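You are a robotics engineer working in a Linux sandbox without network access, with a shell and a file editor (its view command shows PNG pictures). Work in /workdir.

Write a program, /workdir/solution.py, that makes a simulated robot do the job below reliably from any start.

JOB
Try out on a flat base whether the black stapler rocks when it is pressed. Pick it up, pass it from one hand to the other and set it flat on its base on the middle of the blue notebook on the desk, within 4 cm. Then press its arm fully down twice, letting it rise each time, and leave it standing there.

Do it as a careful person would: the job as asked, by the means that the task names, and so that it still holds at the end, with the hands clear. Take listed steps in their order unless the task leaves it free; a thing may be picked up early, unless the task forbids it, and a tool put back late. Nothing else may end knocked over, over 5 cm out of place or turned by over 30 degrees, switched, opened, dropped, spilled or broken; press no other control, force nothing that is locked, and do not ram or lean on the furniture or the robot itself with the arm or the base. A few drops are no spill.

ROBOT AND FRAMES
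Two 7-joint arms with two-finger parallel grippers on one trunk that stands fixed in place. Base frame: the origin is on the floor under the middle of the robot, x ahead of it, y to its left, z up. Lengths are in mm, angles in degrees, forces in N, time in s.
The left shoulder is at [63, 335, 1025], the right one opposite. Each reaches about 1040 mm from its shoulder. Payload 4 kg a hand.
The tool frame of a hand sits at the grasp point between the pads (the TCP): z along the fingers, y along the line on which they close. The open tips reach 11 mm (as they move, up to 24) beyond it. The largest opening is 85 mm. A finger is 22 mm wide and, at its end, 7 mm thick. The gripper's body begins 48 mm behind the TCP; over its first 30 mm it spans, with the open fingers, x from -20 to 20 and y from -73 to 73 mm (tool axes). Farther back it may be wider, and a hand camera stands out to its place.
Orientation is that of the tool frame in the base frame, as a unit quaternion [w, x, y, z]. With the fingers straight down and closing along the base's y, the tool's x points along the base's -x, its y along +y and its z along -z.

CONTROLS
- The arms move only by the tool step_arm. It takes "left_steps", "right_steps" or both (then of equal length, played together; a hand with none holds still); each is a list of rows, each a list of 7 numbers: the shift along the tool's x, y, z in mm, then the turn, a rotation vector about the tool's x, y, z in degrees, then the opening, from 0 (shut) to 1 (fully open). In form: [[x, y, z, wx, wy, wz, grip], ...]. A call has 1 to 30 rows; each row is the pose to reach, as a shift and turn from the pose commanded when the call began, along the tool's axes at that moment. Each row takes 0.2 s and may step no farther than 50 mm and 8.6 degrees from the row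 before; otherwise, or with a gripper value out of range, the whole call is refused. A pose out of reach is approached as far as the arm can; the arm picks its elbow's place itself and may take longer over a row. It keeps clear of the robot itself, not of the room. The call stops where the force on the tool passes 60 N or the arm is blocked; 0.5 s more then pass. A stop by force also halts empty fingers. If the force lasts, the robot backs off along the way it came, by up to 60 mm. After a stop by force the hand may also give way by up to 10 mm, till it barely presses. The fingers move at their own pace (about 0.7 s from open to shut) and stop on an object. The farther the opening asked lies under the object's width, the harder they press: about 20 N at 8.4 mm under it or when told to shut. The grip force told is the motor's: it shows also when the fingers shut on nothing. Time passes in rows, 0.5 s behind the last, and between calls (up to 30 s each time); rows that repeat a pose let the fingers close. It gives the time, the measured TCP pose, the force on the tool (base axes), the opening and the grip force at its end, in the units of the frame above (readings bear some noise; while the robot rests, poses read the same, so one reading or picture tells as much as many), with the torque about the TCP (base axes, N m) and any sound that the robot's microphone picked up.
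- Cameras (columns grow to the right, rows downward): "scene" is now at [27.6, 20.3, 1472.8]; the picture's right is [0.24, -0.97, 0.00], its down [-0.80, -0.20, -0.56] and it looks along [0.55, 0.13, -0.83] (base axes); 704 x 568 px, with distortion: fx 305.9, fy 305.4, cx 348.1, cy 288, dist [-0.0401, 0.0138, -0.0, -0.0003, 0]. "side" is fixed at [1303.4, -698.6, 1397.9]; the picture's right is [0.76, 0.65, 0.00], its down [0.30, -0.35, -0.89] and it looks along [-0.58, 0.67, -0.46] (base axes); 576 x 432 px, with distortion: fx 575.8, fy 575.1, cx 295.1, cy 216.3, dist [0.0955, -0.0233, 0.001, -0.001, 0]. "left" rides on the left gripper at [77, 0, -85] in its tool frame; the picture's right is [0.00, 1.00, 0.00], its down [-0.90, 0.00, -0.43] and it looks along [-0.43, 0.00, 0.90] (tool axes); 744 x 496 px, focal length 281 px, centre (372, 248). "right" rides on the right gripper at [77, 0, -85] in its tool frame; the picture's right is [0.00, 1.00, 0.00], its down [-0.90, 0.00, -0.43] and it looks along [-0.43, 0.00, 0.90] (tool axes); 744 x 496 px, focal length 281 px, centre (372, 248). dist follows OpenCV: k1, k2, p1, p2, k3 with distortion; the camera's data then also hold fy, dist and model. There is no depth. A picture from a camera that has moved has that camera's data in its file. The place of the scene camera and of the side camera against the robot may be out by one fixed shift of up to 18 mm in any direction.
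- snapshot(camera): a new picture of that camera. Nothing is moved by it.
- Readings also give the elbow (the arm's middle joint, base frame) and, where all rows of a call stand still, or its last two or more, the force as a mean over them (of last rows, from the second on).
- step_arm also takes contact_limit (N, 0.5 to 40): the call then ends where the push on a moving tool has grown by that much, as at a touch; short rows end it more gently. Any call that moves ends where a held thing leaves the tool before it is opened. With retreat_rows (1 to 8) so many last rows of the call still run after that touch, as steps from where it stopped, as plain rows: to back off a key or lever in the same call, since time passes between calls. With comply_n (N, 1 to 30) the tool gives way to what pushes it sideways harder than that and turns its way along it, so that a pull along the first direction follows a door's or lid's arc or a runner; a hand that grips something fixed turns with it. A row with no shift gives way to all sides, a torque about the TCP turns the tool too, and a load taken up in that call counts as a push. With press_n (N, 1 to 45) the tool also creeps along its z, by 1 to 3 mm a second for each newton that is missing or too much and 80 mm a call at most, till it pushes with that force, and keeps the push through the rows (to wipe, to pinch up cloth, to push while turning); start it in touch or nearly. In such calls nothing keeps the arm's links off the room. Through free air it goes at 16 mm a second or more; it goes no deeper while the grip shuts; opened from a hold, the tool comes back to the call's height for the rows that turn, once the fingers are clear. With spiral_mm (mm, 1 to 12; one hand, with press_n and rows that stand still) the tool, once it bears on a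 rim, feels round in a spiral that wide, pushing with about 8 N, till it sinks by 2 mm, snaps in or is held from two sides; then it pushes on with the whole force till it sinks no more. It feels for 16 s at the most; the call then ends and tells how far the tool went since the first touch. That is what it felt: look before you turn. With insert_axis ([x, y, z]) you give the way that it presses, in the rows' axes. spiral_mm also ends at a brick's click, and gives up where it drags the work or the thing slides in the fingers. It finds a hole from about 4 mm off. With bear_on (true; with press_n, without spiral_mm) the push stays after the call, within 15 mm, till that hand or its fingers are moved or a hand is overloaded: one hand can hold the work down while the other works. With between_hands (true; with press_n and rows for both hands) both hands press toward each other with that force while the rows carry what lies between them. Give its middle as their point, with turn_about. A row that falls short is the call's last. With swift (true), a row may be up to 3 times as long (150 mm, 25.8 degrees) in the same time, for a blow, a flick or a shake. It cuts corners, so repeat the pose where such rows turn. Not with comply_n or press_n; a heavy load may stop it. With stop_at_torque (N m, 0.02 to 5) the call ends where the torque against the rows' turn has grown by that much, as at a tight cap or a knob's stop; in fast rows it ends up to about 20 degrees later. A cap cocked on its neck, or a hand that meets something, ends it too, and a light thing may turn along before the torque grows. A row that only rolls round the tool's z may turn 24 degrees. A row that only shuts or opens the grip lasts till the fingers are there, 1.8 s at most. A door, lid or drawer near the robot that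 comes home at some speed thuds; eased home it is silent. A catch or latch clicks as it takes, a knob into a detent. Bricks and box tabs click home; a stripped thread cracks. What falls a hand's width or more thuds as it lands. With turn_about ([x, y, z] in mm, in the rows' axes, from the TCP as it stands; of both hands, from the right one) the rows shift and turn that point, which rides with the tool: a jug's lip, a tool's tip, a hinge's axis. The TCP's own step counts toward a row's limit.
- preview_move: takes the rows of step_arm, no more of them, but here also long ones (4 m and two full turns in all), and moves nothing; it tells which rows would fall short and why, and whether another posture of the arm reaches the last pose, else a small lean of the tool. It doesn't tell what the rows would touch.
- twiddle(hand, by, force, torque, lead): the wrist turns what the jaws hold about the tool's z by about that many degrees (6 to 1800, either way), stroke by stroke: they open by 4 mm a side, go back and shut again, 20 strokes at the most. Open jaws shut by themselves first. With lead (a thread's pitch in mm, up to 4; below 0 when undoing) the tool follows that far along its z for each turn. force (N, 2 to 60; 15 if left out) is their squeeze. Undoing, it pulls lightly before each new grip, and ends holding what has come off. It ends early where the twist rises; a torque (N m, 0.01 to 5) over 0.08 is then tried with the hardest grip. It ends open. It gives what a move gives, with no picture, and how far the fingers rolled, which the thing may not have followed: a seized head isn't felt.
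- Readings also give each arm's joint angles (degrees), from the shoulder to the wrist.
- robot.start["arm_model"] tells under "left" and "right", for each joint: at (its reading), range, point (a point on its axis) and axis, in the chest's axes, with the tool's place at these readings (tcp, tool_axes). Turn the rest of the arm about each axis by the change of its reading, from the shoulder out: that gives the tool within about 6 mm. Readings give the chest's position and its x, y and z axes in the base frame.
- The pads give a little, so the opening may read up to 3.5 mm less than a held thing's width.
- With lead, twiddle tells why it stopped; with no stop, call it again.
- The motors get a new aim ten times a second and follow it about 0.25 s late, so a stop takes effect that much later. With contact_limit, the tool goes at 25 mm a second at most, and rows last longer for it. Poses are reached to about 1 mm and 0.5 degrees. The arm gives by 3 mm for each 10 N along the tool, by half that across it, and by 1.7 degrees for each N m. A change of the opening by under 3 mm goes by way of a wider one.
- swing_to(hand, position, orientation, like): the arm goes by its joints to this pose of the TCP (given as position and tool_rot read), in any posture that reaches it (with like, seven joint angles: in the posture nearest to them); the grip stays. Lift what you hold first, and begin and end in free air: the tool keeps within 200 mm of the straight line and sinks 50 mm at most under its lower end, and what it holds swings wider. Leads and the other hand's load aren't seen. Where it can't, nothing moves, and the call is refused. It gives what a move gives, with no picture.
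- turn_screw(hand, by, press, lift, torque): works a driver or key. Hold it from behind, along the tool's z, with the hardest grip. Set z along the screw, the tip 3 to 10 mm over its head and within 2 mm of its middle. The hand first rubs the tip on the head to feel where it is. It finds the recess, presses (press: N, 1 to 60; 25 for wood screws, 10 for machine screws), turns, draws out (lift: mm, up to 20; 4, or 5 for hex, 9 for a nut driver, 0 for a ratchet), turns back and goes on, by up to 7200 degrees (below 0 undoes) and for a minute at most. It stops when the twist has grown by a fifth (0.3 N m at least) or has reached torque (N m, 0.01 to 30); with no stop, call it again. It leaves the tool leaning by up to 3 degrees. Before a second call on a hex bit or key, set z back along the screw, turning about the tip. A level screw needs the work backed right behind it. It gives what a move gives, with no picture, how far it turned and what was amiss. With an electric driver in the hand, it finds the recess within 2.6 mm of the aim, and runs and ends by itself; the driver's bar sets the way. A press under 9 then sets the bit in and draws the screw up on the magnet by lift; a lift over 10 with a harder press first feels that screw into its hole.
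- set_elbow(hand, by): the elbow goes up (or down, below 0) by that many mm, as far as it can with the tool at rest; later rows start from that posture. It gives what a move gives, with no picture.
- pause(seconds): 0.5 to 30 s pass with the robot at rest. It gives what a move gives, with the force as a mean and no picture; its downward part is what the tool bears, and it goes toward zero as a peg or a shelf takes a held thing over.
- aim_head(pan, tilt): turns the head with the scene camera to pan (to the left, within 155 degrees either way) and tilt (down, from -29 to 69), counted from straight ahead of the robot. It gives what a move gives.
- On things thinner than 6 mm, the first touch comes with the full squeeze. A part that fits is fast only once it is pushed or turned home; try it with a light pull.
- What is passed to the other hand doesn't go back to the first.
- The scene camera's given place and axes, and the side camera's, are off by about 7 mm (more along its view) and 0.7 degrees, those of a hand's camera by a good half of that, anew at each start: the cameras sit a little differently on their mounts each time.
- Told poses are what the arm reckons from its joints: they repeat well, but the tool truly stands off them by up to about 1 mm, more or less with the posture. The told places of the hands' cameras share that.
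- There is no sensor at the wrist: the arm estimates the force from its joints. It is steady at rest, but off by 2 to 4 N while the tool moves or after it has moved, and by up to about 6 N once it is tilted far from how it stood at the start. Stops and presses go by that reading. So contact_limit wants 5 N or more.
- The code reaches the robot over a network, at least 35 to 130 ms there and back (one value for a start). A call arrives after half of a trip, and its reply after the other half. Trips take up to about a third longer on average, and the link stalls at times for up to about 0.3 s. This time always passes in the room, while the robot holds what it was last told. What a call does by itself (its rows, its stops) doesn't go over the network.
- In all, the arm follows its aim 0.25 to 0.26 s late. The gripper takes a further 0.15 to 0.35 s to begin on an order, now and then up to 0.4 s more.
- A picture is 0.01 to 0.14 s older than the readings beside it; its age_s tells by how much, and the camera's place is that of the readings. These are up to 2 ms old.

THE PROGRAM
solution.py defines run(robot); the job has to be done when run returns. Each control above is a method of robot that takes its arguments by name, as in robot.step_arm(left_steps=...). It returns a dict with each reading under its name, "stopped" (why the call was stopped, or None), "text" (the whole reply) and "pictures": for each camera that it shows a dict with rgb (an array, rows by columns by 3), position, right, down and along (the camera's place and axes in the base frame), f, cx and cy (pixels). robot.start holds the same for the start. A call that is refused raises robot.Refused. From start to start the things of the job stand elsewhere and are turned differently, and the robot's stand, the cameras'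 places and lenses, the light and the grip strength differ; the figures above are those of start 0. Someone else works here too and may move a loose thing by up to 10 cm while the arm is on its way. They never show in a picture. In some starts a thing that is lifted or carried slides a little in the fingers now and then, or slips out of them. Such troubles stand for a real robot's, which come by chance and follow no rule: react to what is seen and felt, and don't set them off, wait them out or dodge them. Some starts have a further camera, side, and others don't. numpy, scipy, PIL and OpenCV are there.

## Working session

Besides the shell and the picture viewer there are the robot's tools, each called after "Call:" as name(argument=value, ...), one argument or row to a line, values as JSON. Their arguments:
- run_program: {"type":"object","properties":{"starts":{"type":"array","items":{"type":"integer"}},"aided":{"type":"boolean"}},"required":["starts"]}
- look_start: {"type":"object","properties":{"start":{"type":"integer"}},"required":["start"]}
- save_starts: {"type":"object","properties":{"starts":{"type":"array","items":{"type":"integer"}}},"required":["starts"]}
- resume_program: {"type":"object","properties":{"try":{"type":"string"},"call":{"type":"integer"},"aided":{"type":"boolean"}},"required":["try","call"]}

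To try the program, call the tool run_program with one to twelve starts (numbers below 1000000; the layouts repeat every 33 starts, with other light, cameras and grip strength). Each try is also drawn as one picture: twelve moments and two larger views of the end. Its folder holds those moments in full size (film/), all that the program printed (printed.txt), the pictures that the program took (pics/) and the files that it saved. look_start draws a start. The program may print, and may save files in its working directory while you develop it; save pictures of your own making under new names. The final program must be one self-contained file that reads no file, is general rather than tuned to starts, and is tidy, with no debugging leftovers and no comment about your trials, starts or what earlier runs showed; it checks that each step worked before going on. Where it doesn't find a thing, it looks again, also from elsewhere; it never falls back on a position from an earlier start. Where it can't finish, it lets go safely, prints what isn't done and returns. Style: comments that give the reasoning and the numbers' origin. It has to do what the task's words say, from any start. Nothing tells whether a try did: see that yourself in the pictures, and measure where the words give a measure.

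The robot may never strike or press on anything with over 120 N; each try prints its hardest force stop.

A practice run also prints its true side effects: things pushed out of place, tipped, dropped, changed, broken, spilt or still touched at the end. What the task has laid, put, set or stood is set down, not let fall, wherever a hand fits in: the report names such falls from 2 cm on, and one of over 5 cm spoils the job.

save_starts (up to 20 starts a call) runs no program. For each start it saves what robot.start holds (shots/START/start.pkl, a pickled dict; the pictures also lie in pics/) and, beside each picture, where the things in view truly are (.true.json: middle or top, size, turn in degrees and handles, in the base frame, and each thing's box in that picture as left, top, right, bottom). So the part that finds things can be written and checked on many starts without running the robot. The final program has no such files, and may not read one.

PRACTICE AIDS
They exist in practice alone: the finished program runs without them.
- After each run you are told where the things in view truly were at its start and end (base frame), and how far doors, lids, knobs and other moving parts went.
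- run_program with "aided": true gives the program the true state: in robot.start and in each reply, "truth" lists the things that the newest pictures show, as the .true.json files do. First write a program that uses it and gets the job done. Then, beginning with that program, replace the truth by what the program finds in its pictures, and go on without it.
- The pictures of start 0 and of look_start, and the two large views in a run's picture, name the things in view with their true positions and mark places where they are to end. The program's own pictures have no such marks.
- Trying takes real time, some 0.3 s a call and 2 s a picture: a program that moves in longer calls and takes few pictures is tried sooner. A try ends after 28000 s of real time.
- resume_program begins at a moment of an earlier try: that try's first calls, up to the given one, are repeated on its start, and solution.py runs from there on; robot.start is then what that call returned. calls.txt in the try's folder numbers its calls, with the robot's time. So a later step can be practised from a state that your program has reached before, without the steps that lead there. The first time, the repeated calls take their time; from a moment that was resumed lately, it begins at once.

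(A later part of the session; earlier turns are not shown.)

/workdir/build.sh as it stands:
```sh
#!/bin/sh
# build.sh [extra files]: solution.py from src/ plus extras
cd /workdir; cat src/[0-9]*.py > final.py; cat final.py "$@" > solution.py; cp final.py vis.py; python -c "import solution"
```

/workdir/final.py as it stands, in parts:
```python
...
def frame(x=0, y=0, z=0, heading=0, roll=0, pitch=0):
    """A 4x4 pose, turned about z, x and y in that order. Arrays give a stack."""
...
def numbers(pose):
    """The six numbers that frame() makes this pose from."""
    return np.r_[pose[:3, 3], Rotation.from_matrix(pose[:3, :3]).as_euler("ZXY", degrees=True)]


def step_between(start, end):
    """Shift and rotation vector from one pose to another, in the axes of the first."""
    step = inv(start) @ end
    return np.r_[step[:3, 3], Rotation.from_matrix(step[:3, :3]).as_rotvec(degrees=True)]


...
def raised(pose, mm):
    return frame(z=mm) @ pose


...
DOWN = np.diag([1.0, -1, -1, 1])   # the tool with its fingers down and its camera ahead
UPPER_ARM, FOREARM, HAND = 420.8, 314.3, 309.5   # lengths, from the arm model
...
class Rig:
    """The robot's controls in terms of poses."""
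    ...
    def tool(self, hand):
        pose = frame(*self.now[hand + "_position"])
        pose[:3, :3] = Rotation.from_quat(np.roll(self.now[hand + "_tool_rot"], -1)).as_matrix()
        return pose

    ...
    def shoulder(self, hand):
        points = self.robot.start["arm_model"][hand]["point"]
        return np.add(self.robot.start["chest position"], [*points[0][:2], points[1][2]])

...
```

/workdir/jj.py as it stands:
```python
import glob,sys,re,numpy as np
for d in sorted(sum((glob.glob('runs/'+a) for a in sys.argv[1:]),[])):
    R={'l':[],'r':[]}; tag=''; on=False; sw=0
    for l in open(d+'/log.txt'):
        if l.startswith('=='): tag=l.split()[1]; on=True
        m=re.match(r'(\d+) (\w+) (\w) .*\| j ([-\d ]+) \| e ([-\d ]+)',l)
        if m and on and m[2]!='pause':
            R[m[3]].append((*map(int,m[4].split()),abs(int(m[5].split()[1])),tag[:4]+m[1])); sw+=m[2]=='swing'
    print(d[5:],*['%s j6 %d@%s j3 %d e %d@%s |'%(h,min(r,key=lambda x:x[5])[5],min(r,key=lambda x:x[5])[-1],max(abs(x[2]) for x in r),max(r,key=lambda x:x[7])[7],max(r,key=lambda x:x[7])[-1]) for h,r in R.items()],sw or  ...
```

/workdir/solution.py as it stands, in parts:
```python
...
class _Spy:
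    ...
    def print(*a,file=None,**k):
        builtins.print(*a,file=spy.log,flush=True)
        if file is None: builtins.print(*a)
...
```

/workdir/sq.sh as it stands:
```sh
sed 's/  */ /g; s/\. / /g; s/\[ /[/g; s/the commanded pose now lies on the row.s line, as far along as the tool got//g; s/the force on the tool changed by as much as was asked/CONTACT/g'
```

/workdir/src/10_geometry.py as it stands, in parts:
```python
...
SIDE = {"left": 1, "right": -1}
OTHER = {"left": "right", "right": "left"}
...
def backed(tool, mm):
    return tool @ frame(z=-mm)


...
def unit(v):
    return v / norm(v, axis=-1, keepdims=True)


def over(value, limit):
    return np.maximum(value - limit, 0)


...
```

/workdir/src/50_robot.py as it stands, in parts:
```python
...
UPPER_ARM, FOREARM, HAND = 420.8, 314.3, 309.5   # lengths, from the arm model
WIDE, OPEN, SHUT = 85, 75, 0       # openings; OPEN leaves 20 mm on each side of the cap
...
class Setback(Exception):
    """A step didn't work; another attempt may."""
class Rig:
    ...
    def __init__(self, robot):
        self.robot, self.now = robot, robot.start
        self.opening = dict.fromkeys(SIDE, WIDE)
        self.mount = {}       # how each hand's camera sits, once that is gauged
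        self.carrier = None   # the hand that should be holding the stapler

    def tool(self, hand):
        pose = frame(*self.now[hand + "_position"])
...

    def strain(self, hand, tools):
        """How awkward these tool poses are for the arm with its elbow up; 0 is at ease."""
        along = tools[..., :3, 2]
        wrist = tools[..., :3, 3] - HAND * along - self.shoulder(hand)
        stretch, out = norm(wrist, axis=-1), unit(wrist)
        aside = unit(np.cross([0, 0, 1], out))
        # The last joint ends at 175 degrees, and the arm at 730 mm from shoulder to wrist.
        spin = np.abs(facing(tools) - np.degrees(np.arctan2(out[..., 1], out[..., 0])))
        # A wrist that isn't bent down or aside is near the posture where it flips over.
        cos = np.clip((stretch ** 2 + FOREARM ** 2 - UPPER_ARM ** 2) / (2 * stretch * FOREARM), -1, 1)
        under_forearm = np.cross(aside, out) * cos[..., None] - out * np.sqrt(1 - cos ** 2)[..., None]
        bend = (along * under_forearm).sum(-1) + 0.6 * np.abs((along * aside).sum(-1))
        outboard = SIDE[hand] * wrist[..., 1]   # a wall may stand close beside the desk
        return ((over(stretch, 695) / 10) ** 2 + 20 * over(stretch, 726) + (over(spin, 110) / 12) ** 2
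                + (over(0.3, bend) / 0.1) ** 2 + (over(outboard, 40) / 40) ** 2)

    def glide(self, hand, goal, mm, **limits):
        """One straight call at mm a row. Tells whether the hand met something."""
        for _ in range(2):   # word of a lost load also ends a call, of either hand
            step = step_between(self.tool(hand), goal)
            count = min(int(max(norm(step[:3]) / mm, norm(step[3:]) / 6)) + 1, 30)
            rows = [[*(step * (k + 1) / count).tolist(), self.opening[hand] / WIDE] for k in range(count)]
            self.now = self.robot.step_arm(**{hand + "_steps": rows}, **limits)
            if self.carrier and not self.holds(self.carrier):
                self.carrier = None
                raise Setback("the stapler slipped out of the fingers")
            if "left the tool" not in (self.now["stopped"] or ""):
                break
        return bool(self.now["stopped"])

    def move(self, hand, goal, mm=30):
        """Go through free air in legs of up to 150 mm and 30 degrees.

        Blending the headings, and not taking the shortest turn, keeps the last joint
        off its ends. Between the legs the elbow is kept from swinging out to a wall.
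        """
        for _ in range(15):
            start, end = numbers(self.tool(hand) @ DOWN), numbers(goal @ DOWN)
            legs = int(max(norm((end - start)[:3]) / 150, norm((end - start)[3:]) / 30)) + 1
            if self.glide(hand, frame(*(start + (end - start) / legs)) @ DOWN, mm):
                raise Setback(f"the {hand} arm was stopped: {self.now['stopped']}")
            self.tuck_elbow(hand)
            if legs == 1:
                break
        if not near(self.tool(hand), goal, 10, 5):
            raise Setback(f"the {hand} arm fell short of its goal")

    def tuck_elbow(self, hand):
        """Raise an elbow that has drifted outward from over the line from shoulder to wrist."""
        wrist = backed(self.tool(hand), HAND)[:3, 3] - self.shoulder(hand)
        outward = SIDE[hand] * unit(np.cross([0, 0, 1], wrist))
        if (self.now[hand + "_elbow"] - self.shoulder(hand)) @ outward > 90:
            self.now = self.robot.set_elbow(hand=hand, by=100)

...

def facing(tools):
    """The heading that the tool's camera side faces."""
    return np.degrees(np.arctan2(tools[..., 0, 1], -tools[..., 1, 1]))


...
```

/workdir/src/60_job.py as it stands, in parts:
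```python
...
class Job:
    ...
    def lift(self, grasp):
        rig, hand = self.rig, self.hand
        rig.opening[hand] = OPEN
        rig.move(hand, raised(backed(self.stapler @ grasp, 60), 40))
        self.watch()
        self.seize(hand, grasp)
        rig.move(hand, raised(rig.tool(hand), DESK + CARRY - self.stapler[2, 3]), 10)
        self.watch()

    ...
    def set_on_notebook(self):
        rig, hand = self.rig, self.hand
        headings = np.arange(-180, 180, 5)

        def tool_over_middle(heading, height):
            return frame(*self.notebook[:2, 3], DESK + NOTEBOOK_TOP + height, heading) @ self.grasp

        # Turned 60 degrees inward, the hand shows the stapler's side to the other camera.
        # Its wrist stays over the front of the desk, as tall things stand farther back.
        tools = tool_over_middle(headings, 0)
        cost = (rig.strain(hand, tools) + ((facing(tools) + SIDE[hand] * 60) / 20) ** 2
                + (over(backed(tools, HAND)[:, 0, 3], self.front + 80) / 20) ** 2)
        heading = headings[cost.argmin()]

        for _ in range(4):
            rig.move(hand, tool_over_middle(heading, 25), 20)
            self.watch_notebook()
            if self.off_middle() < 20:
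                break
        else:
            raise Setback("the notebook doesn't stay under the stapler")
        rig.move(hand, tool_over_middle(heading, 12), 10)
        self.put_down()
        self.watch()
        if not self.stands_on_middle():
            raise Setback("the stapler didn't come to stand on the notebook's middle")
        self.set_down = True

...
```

```bash
cd /workdir; grep -B9 "fell short" runs/018_start207/log.txt | sh sq.sh | sed 's/| F[^|]*//' | head -21; python jj.py '018_*'; for s in 218 219; do awk '/^==/{t=$2} {for(i=1;i<NF;i++) if($i=="e" && ($(i+2)>470||$(i+2)<-470)) print t,$0}' runs/018_start$s/log.txt | sed 's/| F[^|]*//' | cut -c1-110 | head -3; done
```

```text
 follow 0.54 [684.4, -62.8, 760.5, 49.8, 0.1, 0.0] d [-0.4, 1.2, 0.2, -0.1, 0.1, 0.0]
 find_stapler [684.4, -62.8, 760.5, 49.8, 0.1, 0.0]
== pick_up
66 step_ l 512 167 1050 3 -2 -36 | j 3 7 -30 112 38 37 -62 | e 105 334 1443 
68 step_ l 553 76 998 19 -5 -34 | j 26 24 -22 97 50 51 -95 | e 216 259 1409 
69 step_ l 594 -16 949 35 -7 -32 | j 38 42 -16 74 48 64 -108 | e 284 160 1338 
71 step_ l 636 -108 898 50 -10 -30 | j 46 64 -14 35 44 81 -111 | e 325 60 1209 
 follow 0.53 [683.6, -64.5, 760.5, 50.2, 0.2, 0.1] d [-1.8, -0.5, 0.1, 0.4, 0.1, 0.1]
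72 step_ l 635 -108 895 49 -10 -30 | j 46 64 -14 36 44 80 -112 | e 325 60 1210 
Setback: the left arm fell short of its goal.
--
 follow 0.54 [684.9, -62.7, 760.4, 49.9, 0.1, 0.0] d [0.3, 1.0, 0.2, -0.1, 0.1, 0.0]
 find_stapler [684.9, -62.7, 760.4, 49.9, 0.1, 0.0]
== pick_up
94 step_ l 510 169 1049 3 -2 -36 | j 18 5 -14 112 34 36 -59 | e 96 324 1444 
96 step_ l 553 76 999 19 -5 -34 | j 39 23 -3 97 41 46 -88 | e 189 231 1413 
97 step_ l 594 -15 948 35 -7 -32 | j 47 41 0 74 36 58 -102 | e 252 132 1343 
99 step_ l 636 -107 899 50 -10 -30 | j 51 63 3 37 30 77 -108 | e 301 44 1217 
 follow 0.55 [683.9, -64.7, 760.3, 50.1, 0.2, 0.1] d [-2.2, -0.6, -0.1, 0.2, 0.1, 0.1]
101 step_ l 635 -108 892 50 -10 -30 | j 51 63 3 37 30 77 -108 | e 302 42 1213 
Setback: the left arm fell short of its goal.
018_start207 l j6 32@pick36 j3 38 e 423@surv272 | r j6 35@surv21 j3 6 e 337@surv21 | 
018_start208 l j6 11@pick43 j3 38 e 415@hand51 | r j6 29@hand57 j3 17 e 389@set_86 | 
018_start209 l j6 8@hand84 j3 39 e 414@hand86 | r j6 30@hand97 j3 36 e 424@set_128 | 
018_start210 l j6 -80@hand83 j3 27 e 423@hand64 | r j6 21@set_91 j3 41 e 399@surv153 | 1
018_start213 l j6 12@hand62 j3 44 e 422@hand84 | r j6 25@hand67 j3 28 e 400@hand69 | 
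018_start214 l j6 34@surv21 j3 7 e 359@pick40 | r j6 24@hand58 j3 22 e 441@set_91 | 
018_start215 l j6 34@hand78 j3 15 e 360@hand78 | r j6 23@set_82 j3 40 e 404@set_82 | 
018_start216 l j6 18@pick45 j3 36 e 407@hand93 | r j6 23@hand98 j3 27 e 395@hand100 | 
018_start217 l j6 20@pick42 j3 16 e 389@pick70 | r j6 24@set_108 j3 35 e 476@set_108 | 
018_start218 l j6 12@pick44 j3 39 e 445@hand52 | r j6 28@set_85 j3 33 e 490@set_92 | 
018_start219 l j6 29@hand73 j3 18 e 365@pick40 | r j6 21@set_80 j3 35 e 510@set_86 | 
018_start229 l j6 10@hand56 j3 34 e 354@hand83 | r j6 26@set_94 j3 36 e 441@set_97 | 
set_on_notebook 89 step_ r 688 -246 826 45 0 -62 | j -26 57 -17 106 -108 42 165 | e 374 -487 1257  
set_on_notebook 92 step_ r 688 -246 812 45 0 -63 | j -25 59 -16 105 -109 44 168 | e 383 -490 1243  
set_on_notebook 94 step_ r 688 -246 811 45 0 -63 | j -25 59 -16 105 -109 43 168 | e 383 -489 1243  
set_on_notebook 80 step_ r 752 -348 844 30 0 -51 | j -29 53 -21 94 -90 21 135 | e 348 -497 1282  
set_on_notebook 83 step_ r 750 -346 828 30 0 -57 | j -30 56 -20 98 -110 29 158 | e 359 -509 1261  
set_on_notebook 86 step_ r 751 -346 815 30 0 -58 | j -30 58 -19 98 -112 31 160 | e 367 -510 1249  
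```

```bash
cd /workdir && grep -n "" runs/018_start207/calls.txt | sed -n 30,42p | cut -c1-80; cp final.py solution.py; cat >> solution.py <<'E'

def run(robot):
    rig=Rig(robot); T=rig.tool('left'); print(numbers(T@DOWN), rig.shoulder('left'))
    def pv(G): return robot.preview_move(left_steps=[[*step_between(T,G).tolist(),1]])
    r=pv(raised(T,-40)); print({k:v for k,v in r.items() if k!='pictures'})
    print(pv(raised(T,10))['text'])
    sh=rig.shoulder('left')
    for z in (1000,1070,1130):
      for st in (560,620,670,700,720):
        out=[]
        for az in range(20,66,5):
            G=T.copy(); G[:3,3]=[sh[0]+st*np.cos(np.radians(az)),sh[1]-st*np.sin(np.radians(az)),z]; G=G@frame(z=HAND)
            t=pv(G)['text']; out.append('X' if 'short' in t and 'no row' not in t.lower() else '.')
        print(z,st,' '.join(out))
E
```

```text
30:30 67.9 s step_arm
31:31 69.3 s step_arm
32:32 70.7 s step_arm
33:33 70.8 s snapshot
34:34 71.0 s snapshot
35:35 72.3 s step_arm
36:36 73.1 s step_arm
37:37 74.7 s step_arm
38:38 76.4 s step_arm
39:39 78.0 s step_arm
40:40 80.1 s step_arm
41:41 80.9 s step_arm
42:42 81.0 s snapshot
```

Call:
resume_program(
  try="018_start207",
  call=32,
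)

```text
start 207: the program ran to its end; ended at 85 s after 152 calls; force stops 0; side effects: none; picture: runs/019_start207/film.png
truly, at the start (base frame, mm): stapler middle [597.0, -72.0, 776.0], turned 72.0 degrees; notebook middle [827.0, -154.0, 766.0], turned 94.0 degrees; stapler arm middle [597.0, -71.0, 801.0], turned to -0.0 degrees (shut 0.0, open 9.0)
truly, at the end (base frame, mm): stapler middle [685.0, -65.0, 776.0], turned 50.0 degrees; notebook middle [827.0, -154.0, 766.0], turned 94.0 degrees; stapler arm middle [686.0, -64.0, 801.0], turned to -0.0 degrees (shut 0.0, open 9.0); eraser middle [835.0, 110.0, 766.0], turned -60.0 degrees; pencil middle [910.0, 40.0, 764.0], turned -8.0 degrees; tumbler middle [880.0, -320.0, 806.0], turned -90.0 degrees; coin middle [850.0, 200.0, 761.0], turned -90.0 degrees; coin middle [940.0, 145.0, 761.0], turned -90.0 degrees; pen pot middle [1020.0, -300.0, 809.0], turned -90.0 degrees; coin middle [930.0, 200.0, 761.0], turned -90.0 degrees
truly, parts that move: stapler arm turns from 0 (shut) to 9 (open) degrees: -0 at the start, -0 to -0 on the way, -0 at the end; front wheel turns from 0 (shut) to 360 (open) degrees: 0 at the start, 0 to 0 on the way, 0 at the end; rear wheel turns from 0 (shut) to 360 (open) degrees: 0 at the start, 0 to 0 on the way, 0 at the end
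[ 635.6        -107.9         897.9          49.52688799   -9.66490045
  -29.96207393] [  59.9  330.1 1024.8]
{'stopped': None, 'text': 'left hand would fall short: row 1 (row 1: the arm would meet the other arm; short by 38.0 mm and 0.0 degrees; no clear posture reaches the last pose from here; it does with the tool turned by [-7.0, -11.0, -7.0] degrees about the base axes)', 'left hand would fall short': 'row 1 (row 1: the arm would meet the other arm; short by 38.0 mm and 0.0 degrees; no clear posture reaches the last pose from here; it does with the tool turned by [-7.0, -11.0, -7.0] degrees about the base axes)'}
every row is in reach
1000 560 . . . . . X X X X X
1000 620 . . . . . X X X X X
1000 670 . . . . . X X X X X
1000 700 . . . . . X X X X X
1000 720 . . . . . X X X X X
1070 560 . . . . . . X X X X
1070 620 . . . . . . X X X X
1070 670 . . . . . . X X X X
1070 700 . . . . . . X X X X
1070 720 . . . . . . X X X X
1130 560 . . . . . . X X X X
1130 620 . . . . . . X X X X
1130 670 . . . . . . X X X X
1130 700 . . . . . . X X X X
1130 720 . . . . . . X X X X
```

```bash
cd /workdir && python - <<'E'
p='src/50_robot.py'; s=open(p).read()
s=s.replace('''        self.carrier = None   # the hand that should be holding the stapler
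''','''        self.carrier = None   # the hand that should be holding the stapler
        self.missed = []      # places of the wrist that an arm didn't get to
''')
a=s.index("    def strain("); b=s.index("    def glide(")
s=s[:a]+'''    def strain(self, hand, tools):
        """How awkward these tool poses are for the arm with its elbow up; 0 is at ease."""
        along, arm = tools[..., :3, 2], wrist(tools) - self.shoulder(hand)
        stretch, out = norm(arm, axis=-1), unit(arm)
        aside = unit(np.cross([0, 0, 1], out))
        # The arm ends at 730 mm from shoulder to wrist, and its last joint at 175 degrees.
        cost = (over(stretch, 695) / 10) ** 2 + 20 * over(stretch, 726)
        spin = np.abs(facing(tools) - np.degrees(np.arctan2(out[..., 1], out[..., 0])))
        cost += (over(spin, 110) / 12) ** 2
        # A wrist that isn't bent down or aside is near the posture where it flips over.
        cos = np.clip((stretch ** 2 + FOREARM ** 2 - UPPER_ARM ** 2) / (2 * stretch * FOREARM), -1, 1)
        under_forearm = np.cross(aside, out) * cos[..., None] - out * np.sqrt(1 - cos ** 2)[..., None]
        bend = (along * under_forearm).sum(-1) + 0.6 * np.abs((along * aside).sum(-1))
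        cost += (over(0.3, bend) / 0.1) ** 2
        # A wall may stand close on the arm's own side, and on the far side is the other arm.
        outboard = SIDE[hand] * arm[..., 1]
        cost += (over(outboard, 40) / 40) ** 2 + (over(-outboard, 400) / 80) ** 2
        return cost + sum(over(150, norm(wrist(tools) - place, axis=-1)) / 10 for place in self.missed)

'''+s[b:]
s=s.replace('''            raise Setback(f"the {hand} arm fell short of its goal")
''','''            self.missed.append(wrist(goal))
            raise Setback(f"the {hand} arm fell short of its goal")

    def make_room(self, hand, goal):
        """Move the idle hand outward, to 250 mm beside this hand's wrist, or as far as is safe."""
        idle = OTHER[hand]
        pose = self.tool(idle)
        aside = min(SIDE[idle] * wrist(goal)[1] + 250, 440)
        if aside > SIDE[idle] * pose[1, 3] + 20:
            pose[1, 3] = SIDE[idle] * aside
            self.move(idle, pose)
''')
s=s.replace('''        wrist = backed(self.tool(hand), HAND)[:3, 3] - self.shoulder(hand)
        outward = SIDE[hand] * unit(np.cross([0, 0, 1], wrist))
''','''        outward = SIDE[hand] * unit(np.cross([0, 0, 1], wrist(self.tool(hand)) - self.shoulder(hand)))
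''')
s=s.replace('''def facing(tools):''','''def wrist(tools):
    return backed(tools, HAND)[..., :3, 3]


def facing(tools):''')
open(p,'w').write(s)
p='src/60_job.py'; s=open(p).read()
s=s.replace("backed(tools, HAND)[:, 0, 3]","wrist(tools)[:, 0]")
s=s.replace('''        rig.opening[hand] = OPEN
        rig.move(hand, raised(backed(self.stapler @ grasp, 60), 40))
''','''        rig.make_room(hand, backed(self.stapler @ grasp, 60))
        rig.opening[hand] = OPEN
        rig.move(hand, raised(backed(self.stapler @ grasp, 60), 40))
''')
open(p,'w').write(s)
E
./build.sh dev_tail.py; python -c "
for s in (240,273,221,228,230,231,234,235,236,238,239): print(s,s%33,end='; ')"
```

```text
240 9; 273 9; 221 23; 228 30; 230 32; 231 0; 234 3; 235 4; 236 5; 238 7; 239 8; 
```

Call:
run_program(
  starts=[207,240,273,221,228,230,231,234,235,236,238,239],
)

```text
start 207: the program ran to its end; ended at 192 s after 126 calls; force stops 0; side effects: none; picture: runs/020_start207/film.png
truly, at the start (base frame, mm): stapler middle [597.0, -72.0, 776.0], turned 72.0 degrees; notebook middle [827.0, -154.0, 766.0], turned 94.0 degrees; stapler arm middle [597.0, -71.0, 801.0], turned to -0.0 degrees (shut 0.0, open 9.0)
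truly, at the end (base frame, mm): stapler middle [827.0, -148.0, 789.0], turned 50.0 degrees; notebook middle [827.0, -154.0, 766.0], turned 94.0 degrees; stapler arm middle [828.0, -147.0, 814.0], turned to -0.0 degrees (shut 0.0, open 9.0)
truly, parts that move: stapler arm turns from 0 (shut) to 9 (open) degrees: -0 at the start, -0 to 9 on the way, -0 at the end; front wheel turns from 0 (shut) to 360 (open) degrees: 0 at the start, 0 to 0 on the way, 0 at the end; rear wheel turns from 0 (shut) to 360 (open) degrees: 0 at the start, 0 to 0 on the way, 0 at the end; right hutch drawer slides from 0 (shut) to 150 (open) mm: 0 at the start, 0 to 0 on the way, 0 at the end; radio volume knob turns from 0 (shut) to 270 (open) degrees: 0 at the start, 0 to 0 on the way, 0 at the end
Setback: the stapler slipped out of the fingers.
Setback: the stapler is no longer where it was.
Done: the stapler stands 4 mm from the notebook's middle, and wasn't seen to rock when pressed.
elbow 389 low scores [0.18, 0.56, 0.56]

start 240: the program ran to its end; ended at 121 s after 85 calls; force stops 0; side effects: none; picture: runs/020_start240/film.png
truly, at the start (base frame, mm): stapler middle [597.0, -72.0, 776.0], turned 72.0 degrees; notebook middle [827.0, -154.0, 766.0], turned 94.0 degrees; stapler arm middle [597.0, -71.0, 801.0], turned to -0.0 degrees (shut 0.0, open 9.0)
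truly, at the end (base frame, mm): stapler middle [828.0, -149.0, 789.0], turned 50.0 degrees; notebook middle [827.0, -154.0, 766.0], turned 94.0 degrees; stapler arm middle [829.0, -148.0, 814.0], turned to -0.0 degrees (shut 0.0, open 9.0)
truly, parts that move: stapler arm turns from 0 (shut) to 9 (open) degrees: -0 at the start, -0 to 9 on the way, -0 at the end; front wheel turns from 0 (shut) to 360 (open) degrees: 0 at the start, 0 to 0 on the way, 0 at the end; rear wheel turns from 0 (shut) to 360 (open) degrees: 0 at the start, 0 to 0 on the way, 0 at the end; right hutch drawer slides from 0 (shut) to 150 (open) mm: 0 at the start, 0 to 0 on the way, 0 at the end; radio volume knob turns from 0 (shut) to 270 (open) degrees: 0 at the start, 0 to 0 on the way, 0 at the end
Done: the stapler stands 7 mm from the notebook's middle, and wasn't seen to rock when pressed.
elbow 385 low scores [0.55, 0.56, 0.57]

start 273: the program ran to its end; ended at 125 s after 85 calls; force stops 0; side effects: none; picture: runs/020_start273/film.png
truly, at the start (base frame, mm): stapler middle [597.0, -72.0, 776.0], turned 72.0 degrees; notebook middle [827.0, -154.0, 766.0], turned 94.0 degrees; stapler arm middle [597.0, -71.0, 801.0], turned to -0.0 degrees (shut 0.0, open 9.0)
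truly, at the end (base frame, mm): stapler middle [828.0, -149.0, 789.0], turned 50.0 degrees; notebook middle [827.0, -154.0, 766.0], turned 94.0 degrees; stapler arm middle [829.0, -148.0, 814.0], turned to -0.0 degrees (shut 0.0, open 9.0)
truly, parts that move: stapler arm turns from 0 (shut) to 9 (open) degrees: -0 at the start, -0 to 9 on the way, -0 at the end; front wheel turns from 0 (shut) to 360 (open) degrees: 0 at the start, 0 to 0 on the way, 0 at the end; rear wheel turns from 0 (shut) to 360 (open) degrees: 0 at the start, 0 to 0 on the way, 0 at the end; right hutch drawer slides from 0 (shut) to 150 (open) mm: 0 at the start, 0 to 0 on the way, 0 at the end; radio volume knob turns from 0 (shut) to 270 (open) degrees: 0 at the start, 0 to 0 on the way, 0 at the end
Done: the stapler stands 7 mm from the notebook's middle, and wasn't seen to rock when pressed.
elbow 384 low scores [0.53, 0.53, 0.53]

start 221: the program ran to its end; ended at 162 s after 107 calls; force stops 0; side effects: none; picture: runs/020_start221/film.png
truly, at the start (base frame, mm): stapler middle [790.0, 68.0, 776.0], turned -78.0 degrees; notebook middle [902.0, -189.0, 766.0], turned 171.0 degrees; stapler arm middle [790.0, 66.0, 801.0], turned to -0.0 degrees (shut 0.0, open 9.0)
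truly, at the end (base frame, mm): stapler middle [900.0, -185.0, 789.0], turned -135.0 degrees; notebook middle [902.0, -189.0, 766.0], turned 171.0 degrees; stapler arm middle [899.0, -186.0, 814.0], turned to -0.0 degrees (shut 0.0, open 9.0)
truly, parts that move: stapler arm turns from 0 (shut) to 9 (open) degrees: -0 at the start, -0 to 9 on the way, -0 at the end; rear wheel turns from 0 (shut) to 360 (open) degrees: 0 at the start, 0 to 0 on the way, 0 at the end; front wheel turns from 0 (shut) to 360 (open) degrees: 0 at the start, 0 to 0 on the way, 0 at the end; right hutch drawer slides from 0 (shut) to 150 (open) mm: 0 at the start, 0 to 0 on the way, 0 at the end; radio volume knob turns from 0 (shut) to 270 (open) degrees: 0 at the start, 0 to 0 on the way, 0 at the end; radio tuning knob turns from 0 (shut) to 270 (open) degrees: 0 at the start, 0 to 0 on the way, 0 at the end
Setback: the stapler is no longer where it was.
Done: the stapler stands 4 mm from the notebook's middle, and wasn't seen to rock when pressed.
elbow 426 low scores [0.22, 0.5, 0.54]

start 228: the program ran to its end; ended at 126 s after 85 calls; force stops 0; side effects: none; picture: runs/020_start228/film.png
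truly, at the start (base frame, mm): stapler middle [872.0, 131.0, 776.0], turned 94.0 degrees; notebook middle [873.0, -127.0, 766.0], turned 95.0 degrees; stapler arm middle [872.0, 132.0, 801.0], turned to -0.0 degrees (shut 0.0, open 9.0)
truly, at the end (base frame, mm): stapler middle [874.0, -122.0, 789.0], turned 61.0 degrees; notebook middle [873.0, -127.0, 766.0], turned 95.0 degrees; stapler arm middle [875.0, -120.0, 814.0], turned to -0.0 degrees (shut 0.0, open 9.0)
truly, parts that move: stapler arm turns from 0 (shut) to 9 (open) degrees: -0 at the start, -0 to 9 on the way, -0 at the end; rear wheel turns from 0 (shut) to 360 (open) degrees: 0 at the start, 0 to 0 on the way, 0 at the end; front wheel turns from 0 (shut) to 360 (open) degrees: 0 at the start, 0 to 0 on the way, 0 at the end
Done: the stapler stands 9 mm from the notebook's middle, and wasn't seen to rock when pressed.
elbow 411 low scores [0.51, 0.52, 0.52]

start 230: the program ran to its end; ended at 405 s after 215 calls; force stops 0; side effects: none; picture: runs/020_start230/film.png
truly, at the start (base frame, mm): stapler middle [926.0, -71.0, 776.0], turned 173.0 degrees; notebook middle [851.0, -363.0, 766.0], turned -153.0 degrees; stapler arm middle [925.0, -71.0, 801.0], turned to -0.0 degrees (shut 0.0, open 9.0)
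truly, at the end (base frame, mm): stapler middle [1011.0, -105.0, 776.0], turned 177.0 degrees; notebook middle [851.0, -363.0, 766.0], turned -153.0 degrees; stapler arm middle [1010.0, -105.0, 801.0], turned to -0.0 degrees (shut 0.0, open 9.0); eraser middle [985.0, 60.0, 766.0], turned -60.0 degrees; pencil middle [1060.0, -10.0, 764.0], turned -8.0 degrees; coin middle [1000.0, 150.0, 761.0], turned -90.0 degrees; coin middle [1090.0, 95.0, 761.0], turned -90.0 degrees; coin middle [1080.0, 150.0, 761.0], turned -90.0 degrees; tumbler middle [1030.0, -370.0, 806.0], turned -90.0 degrees; money tin middle [1210.0, 80.0, 805.0], turned -90.0 degrees; front wheel middle [1007.0, 270.0, 766.0], turned to 0.0 degrees (shut 0.0, open 360.0); pen pot middle [1170.0, -350.0, 809.0], turned -90.0 degrees; letter block middle [1110.0, 250.0, 777.0], turned -102.0 degrees; toy car middle [1000.0, 290.0, 773.0], turned -70.0 degrees; rear wheel middle [993.0, 310.0, 766.0], turned to 0.0 degrees (shut 0.0, open 360.0); letter block middle [1200.0, 210.0, 777.0], turned -68.0 degrees
truly, parts that move: stapler arm turns from 0 (shut) to 9 (open) degrees: -0 at the start, -0 to -0 on the way, -0 at the end; front wheel turns from 0 (shut) to 360 (open) degrees: 0 at the start, 0 to 0 on the way, 0 at the end; rear wheel turns from 0 (shut) to 360 (open) degrees: 0 at the start, 0 to 0 on the way, 0 at the end
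Setback: the stapler is no longer where it was.
Setback: the fingers met something on their way round the stapler.
Setback: the fingers met something on their way round the stapler.
Setback: the fingers met something on their way round the stapler.
Setback: the fingers met something on their way round the stapler.
Setback: the fingers met something on their way round the stapler.
Setback: the fingers met something on their way round the stapler.
Setback: the fingers met something on their way round the stapler.
Setback: the fingers met something on their way round the stapler.
Setback: the fingers met something on their way round the stapler.
Not done: passing the stapler to the other hand, setting it on the middle of the notebook, pressing it twice.
elbow 419 low scores [0.16, 0.48, 0.48]

start 231: the program ran to its end; ended at 151 s after 94 calls; force stops 0; side effects: none; picture: runs/020_start231/film.png
truly, at the start (base frame, mm): stapler middle [727.0, 353.0, 776.0], turned 57.0 degrees; notebook middle [773.0, 1.0, 766.0], turned 106.0 degrees; stapler arm middle [728.0, 354.0, 801.0], turned to -0.0 degrees (shut 0.0, open 9.0)
truly, at the end (base frame, mm): stapler middle [773.0, 4.0, 789.0], turned -121.0 degrees; notebook middle [773.0, 1.0, 766.0], turned 106.0 degrees; stapler arm middle [772.0, 3.0, 814.0], turned to -0.0 degrees (shut 0.0, open 9.0)
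truly, parts that move: stapler arm turns from 0 (shut) to 9 (open) degrees: -0 at the start, -0 to 9 on the way, -0 at the end; front wheel turns from 0 (shut) to 360 (open) degrees: 0 at the start, 0 to 0 on the way, 0 at the end; rear wheel turns from 0 (shut) to 360 (open) degrees: 0 at the start, 0 to 0 on the way, 0 at the end
Done: the stapler stands 4 mm from the notebook's middle, and wasn't seen to rock when pressed.
elbow 395 low scores [0.54, 0.54, 0.55]

start 234: the program ran to its end; ended at 130 s after 85 calls; force stops 0; side effects: none; picture: runs/020_start234/film.png
truly, at the start (base frame, mm): stapler middle [727.0, 124.0, 776.0], turned -60.0 degrees; notebook middle [714.0, -235.0, 766.0], turned -51.0 degrees; stapler arm middle [728.0, 123.0, 801.0], turned to -0.0 degrees (shut 0.0, open 9.0)
truly, at the end (base frame, mm): stapler middle [718.0, -235.0, 789.0], turned -135.0 degrees; notebook middle [714.0, -235.0, 766.0], turned -51.0 degrees; stapler arm middle [717.0, -236.0, 814.0], turned to -0.0 degrees (shut 0.0, open 9.0)
truly, parts that move: stapler arm turns from 0 (shut) to 9 (open) degrees: -0 at the start, -0 to 9 on the way, -0 at the end; front wheel turns from 0 (shut) to 360 (open) degrees: 0 at the start, 0 to 0 on the way, 0 at the end; rear wheel turns from 0 (shut) to 360 (open) degrees: 0 at the start, 0 to 0 on the way, 0 at the end
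Done: the stapler stands 3 mm from the notebook's middle, and wasn't seen to rock when pressed.
elbow 435 low scores [0.51, 0.53, 0.54]

start 235: the program ran to its end; ended at 142 s after 90 calls; force stops 0; side effects: none; picture: runs/020_start235/film.png
truly, at the start (base frame, mm): stapler middle [811.0, 39.0, 776.0], turned 19.0 degrees; notebook middle [776.0, -207.0, 766.0], turned 103.0 degrees; stapler arm middle [812.0, 39.0, 801.0], turned to -0.0 degrees (shut 0.0, open 9.0)
truly, at the end (base frame, mm): stapler middle [777.0, -204.0, 789.0], turned -135.0 degrees; notebook middle [776.0, -207.0, 766.0], turned 103.0 degrees; stapler arm middle [776.0, -205.0, 814.0], turned to -0.0 degrees (shut 0.0, open 9.0)
truly, parts that move: stapler arm turns from 0 (shut) to 9 (open) degrees: -0 at the start, -0 to 9 on the way, -0 at the end; front wheel turns from 0 (shut) to 360 (open) degrees: 0 at the start, 0 to 0 on the way, 0 at the end; rear wheel turns from 0 (shut) to 360 (open) degrees: 0 at the start, 0 to 0 on the way, 0 at the end
Done: the stapler stands 6 mm from the notebook's middle, and wasn't seen to rock when pressed.
elbow 418 low scores [0.53, 0.55, 0.56]

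start 236: the program ran to its end; ended at 137 s after 86 calls; force stops 0; side effects: none; picture: runs/020_start236/film.png
truly, at the start (base frame, mm): stapler middle [668.0, 156.0, 776.0], turned -159.0 degrees; notebook middle [834.0, -126.0, 766.0], turned 178.0 degrees; stapler arm middle [667.0, 155.0, 801.0], turned to -0.0 degrees (shut 0.0, open 9.0)
truly, at the end (base frame, mm): stapler middle [833.0, -123.0, 789.0], turned 55.0 degrees; notebook middle [834.0, -126.0, 766.0], turned 178.0 degrees; stapler arm middle [834.0, -122.0, 814.0], turned to -0.0 degrees (shut 0.0, open 9.0)
truly, parts that move: stapler arm turns from 0 (shut) to 9 (open) degrees: -0 at the start, -0 to 9 on the way, -0 at the end; front wheel turns from 0 (shut) to 360 (open) degrees: 0 at the start, 0 to 0 on the way, 0 at the end; rear wheel turns from 0 (shut) to 360 (open) degrees: 0 at the start, 0 to 0 on the way, 0 at the end; right hutch drawer slides from 0 (shut) to 150 (open) mm: 0 at the start, 0 to 0 on the way, 0 at the end; radio volume knob turns from 0 (shut) to 270 (open) degrees: 0 at the start, 0 to 0 on the way, 0 at the end
Done: the stapler stands 3 mm from the notebook's middle, and wasn't seen to rock when pressed.
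elbow 379 low scores [0.47, 0.48, 0.52]

start 238: the program ran to its end; ended at 145 s after 99 calls; force stops 0; side effects: none; picture: runs/020_start238/film.png
truly, at the start (base frame, mm): stapler middle [772.0, 114.0, 776.0], turned 144.0 degrees; notebook middle [674.0, -184.0, 766.0], turned 20.0 degrees; stapler arm middle [771.0, 115.0, 801.0], turned to -0.0 degrees (shut 0.0, open 9.0)
truly, at the end (base frame, mm): stapler middle [679.0, -181.0, 789.0], turned 50.0 degrees; notebook middle [674.0, -184.0, 766.0], turned 20.0 degrees; stapler arm middle [680.0, -180.0, 814.0], turned to -0.0 degrees (shut 0.0, open 9.0)
truly, parts that move: stapler arm turns from 0 (shut) to 9 (open) degrees: -0 at the start, -0 to 9 on the way, -0 at the end; rear wheel turns from 0 (shut) to 360 (open) degrees: 0 at the start, 0 to 0 on the way, 0 at the end; front wheel turns from 0 (shut) to 360 (open) degrees: 0 at the start, 0 to 0 on the way, 0 at the end
Setback: the stapler is no longer where it was.
Done: the stapler stands 3 mm from the notebook's middle, and wasn't seen to rock when pressed.
elbow 425 low scores [0.13, 0.51, 0.58]

start 239: the program ran to its end; ended at 312 s after 197 calls; force stops 0; side effects: none; picture: runs/020_start239/film.png
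truly, at the start (base frame, mm): stapler middle [545.0, 176.0, 776.0], turned 7.0 degrees; notebook middle [828.0, -157.0, 766.0], turned -93.0 degrees; stapler arm middle [546.0, 176.0, 801.0], turned to -0.0 degrees (shut 0.0, open 9.0); tumbler middle [730.0, -370.0, 806.0], turned -90.0 degrees; toy car middle [700.0, 290.0, 773.0], turned -70.0 degrees; rear wheel middle [693.0, 310.0, 766.0], turned to 0.0 degrees (shut 0.0, open 360.0); front wheel middle [707.0, 270.0, 766.0], turned to 0.0 degrees (shut 0.0, open 360.0); lid middle [830.0, -470.0, 970.0], turned -90.0 degrees; pencil middle [760.0, -10.0, 764.0], turned -8.0 degrees; eraser middle [685.0, 60.0, 766.0], turned -60.0 degrees; coin middle [700.0, 150.0, 761.0], turned -90.0 degrees
truly, at the end (base frame, mm): stapler middle [830.0, -161.0, 789.0], turned 25.0 degrees; notebook middle [828.0, -157.0, 766.0], turned -93.0 degrees; stapler arm middle [831.0, -160.0, 814.0], turned to -0.0 degrees (shut 0.0, open 9.0); toy car middle [700.0, 290.0, 773.0], turned -70.0 degrees; rear wheel middle [693.0, 310.0, 766.0], turned to 0.0 degrees (shut 0.0, open 360.0); front wheel middle [707.0, 270.0, 766.0], turned to 0.0 degrees (shut 0.0, open 360.0); tumbler middle [730.0, -370.0, 806.0], turned -90.0 degrees; coin middle [700.0, 150.0, 761.0], turned -90.0 degrees; lid middle [830.0, -470.0, 970.0], turned -90.0 degrees; eraser middle [685.0, 60.0, 766.0], turned -60.0 degrees
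truly, parts that move: stapler arm turns from 0 (shut) to 9 (open) degrees: -0 at the start, -0 to 9 on the way, -0 at the end; rear wheel turns from 0 (shut) to 360 (open) degrees: 0 at the start, 0 to 0 on the way, 0 at the end; front wheel turns from 0 (shut) to 360 (open) degrees: 0 at the start, 0 to 0 on the way, 0 at the end; right hutch drawer slides from 0 (shut) to 150 (open) mm: 0 at the start, 0 to 0 on the way, 0 at the end; radio volume knob turns from 0 (shut) to 270 (open) degrees: 0 at the start, 0 to 0 on the way, 0 at the end; radio tuning knob turns from 0 (shut) to 270 (open) degrees: 0 at the start, 0 to 0 on the way, 0 at the end; left hutch drawer slides from 0 (shut) to 150 (open) mm: 0 at the start, 0 to 0 on the way, 0 at the end
Setback: the stapler slipped out of the fingers.
Setback: the stapler has left the notebook's middle.
Setback: the right arm fell short of its goal.
Done: the stapler stands 2 mm from the notebook's middle, and wasn't seen to rock when pressed.
elbow 423 low scores [0.34, 0.36, 0.37]
```

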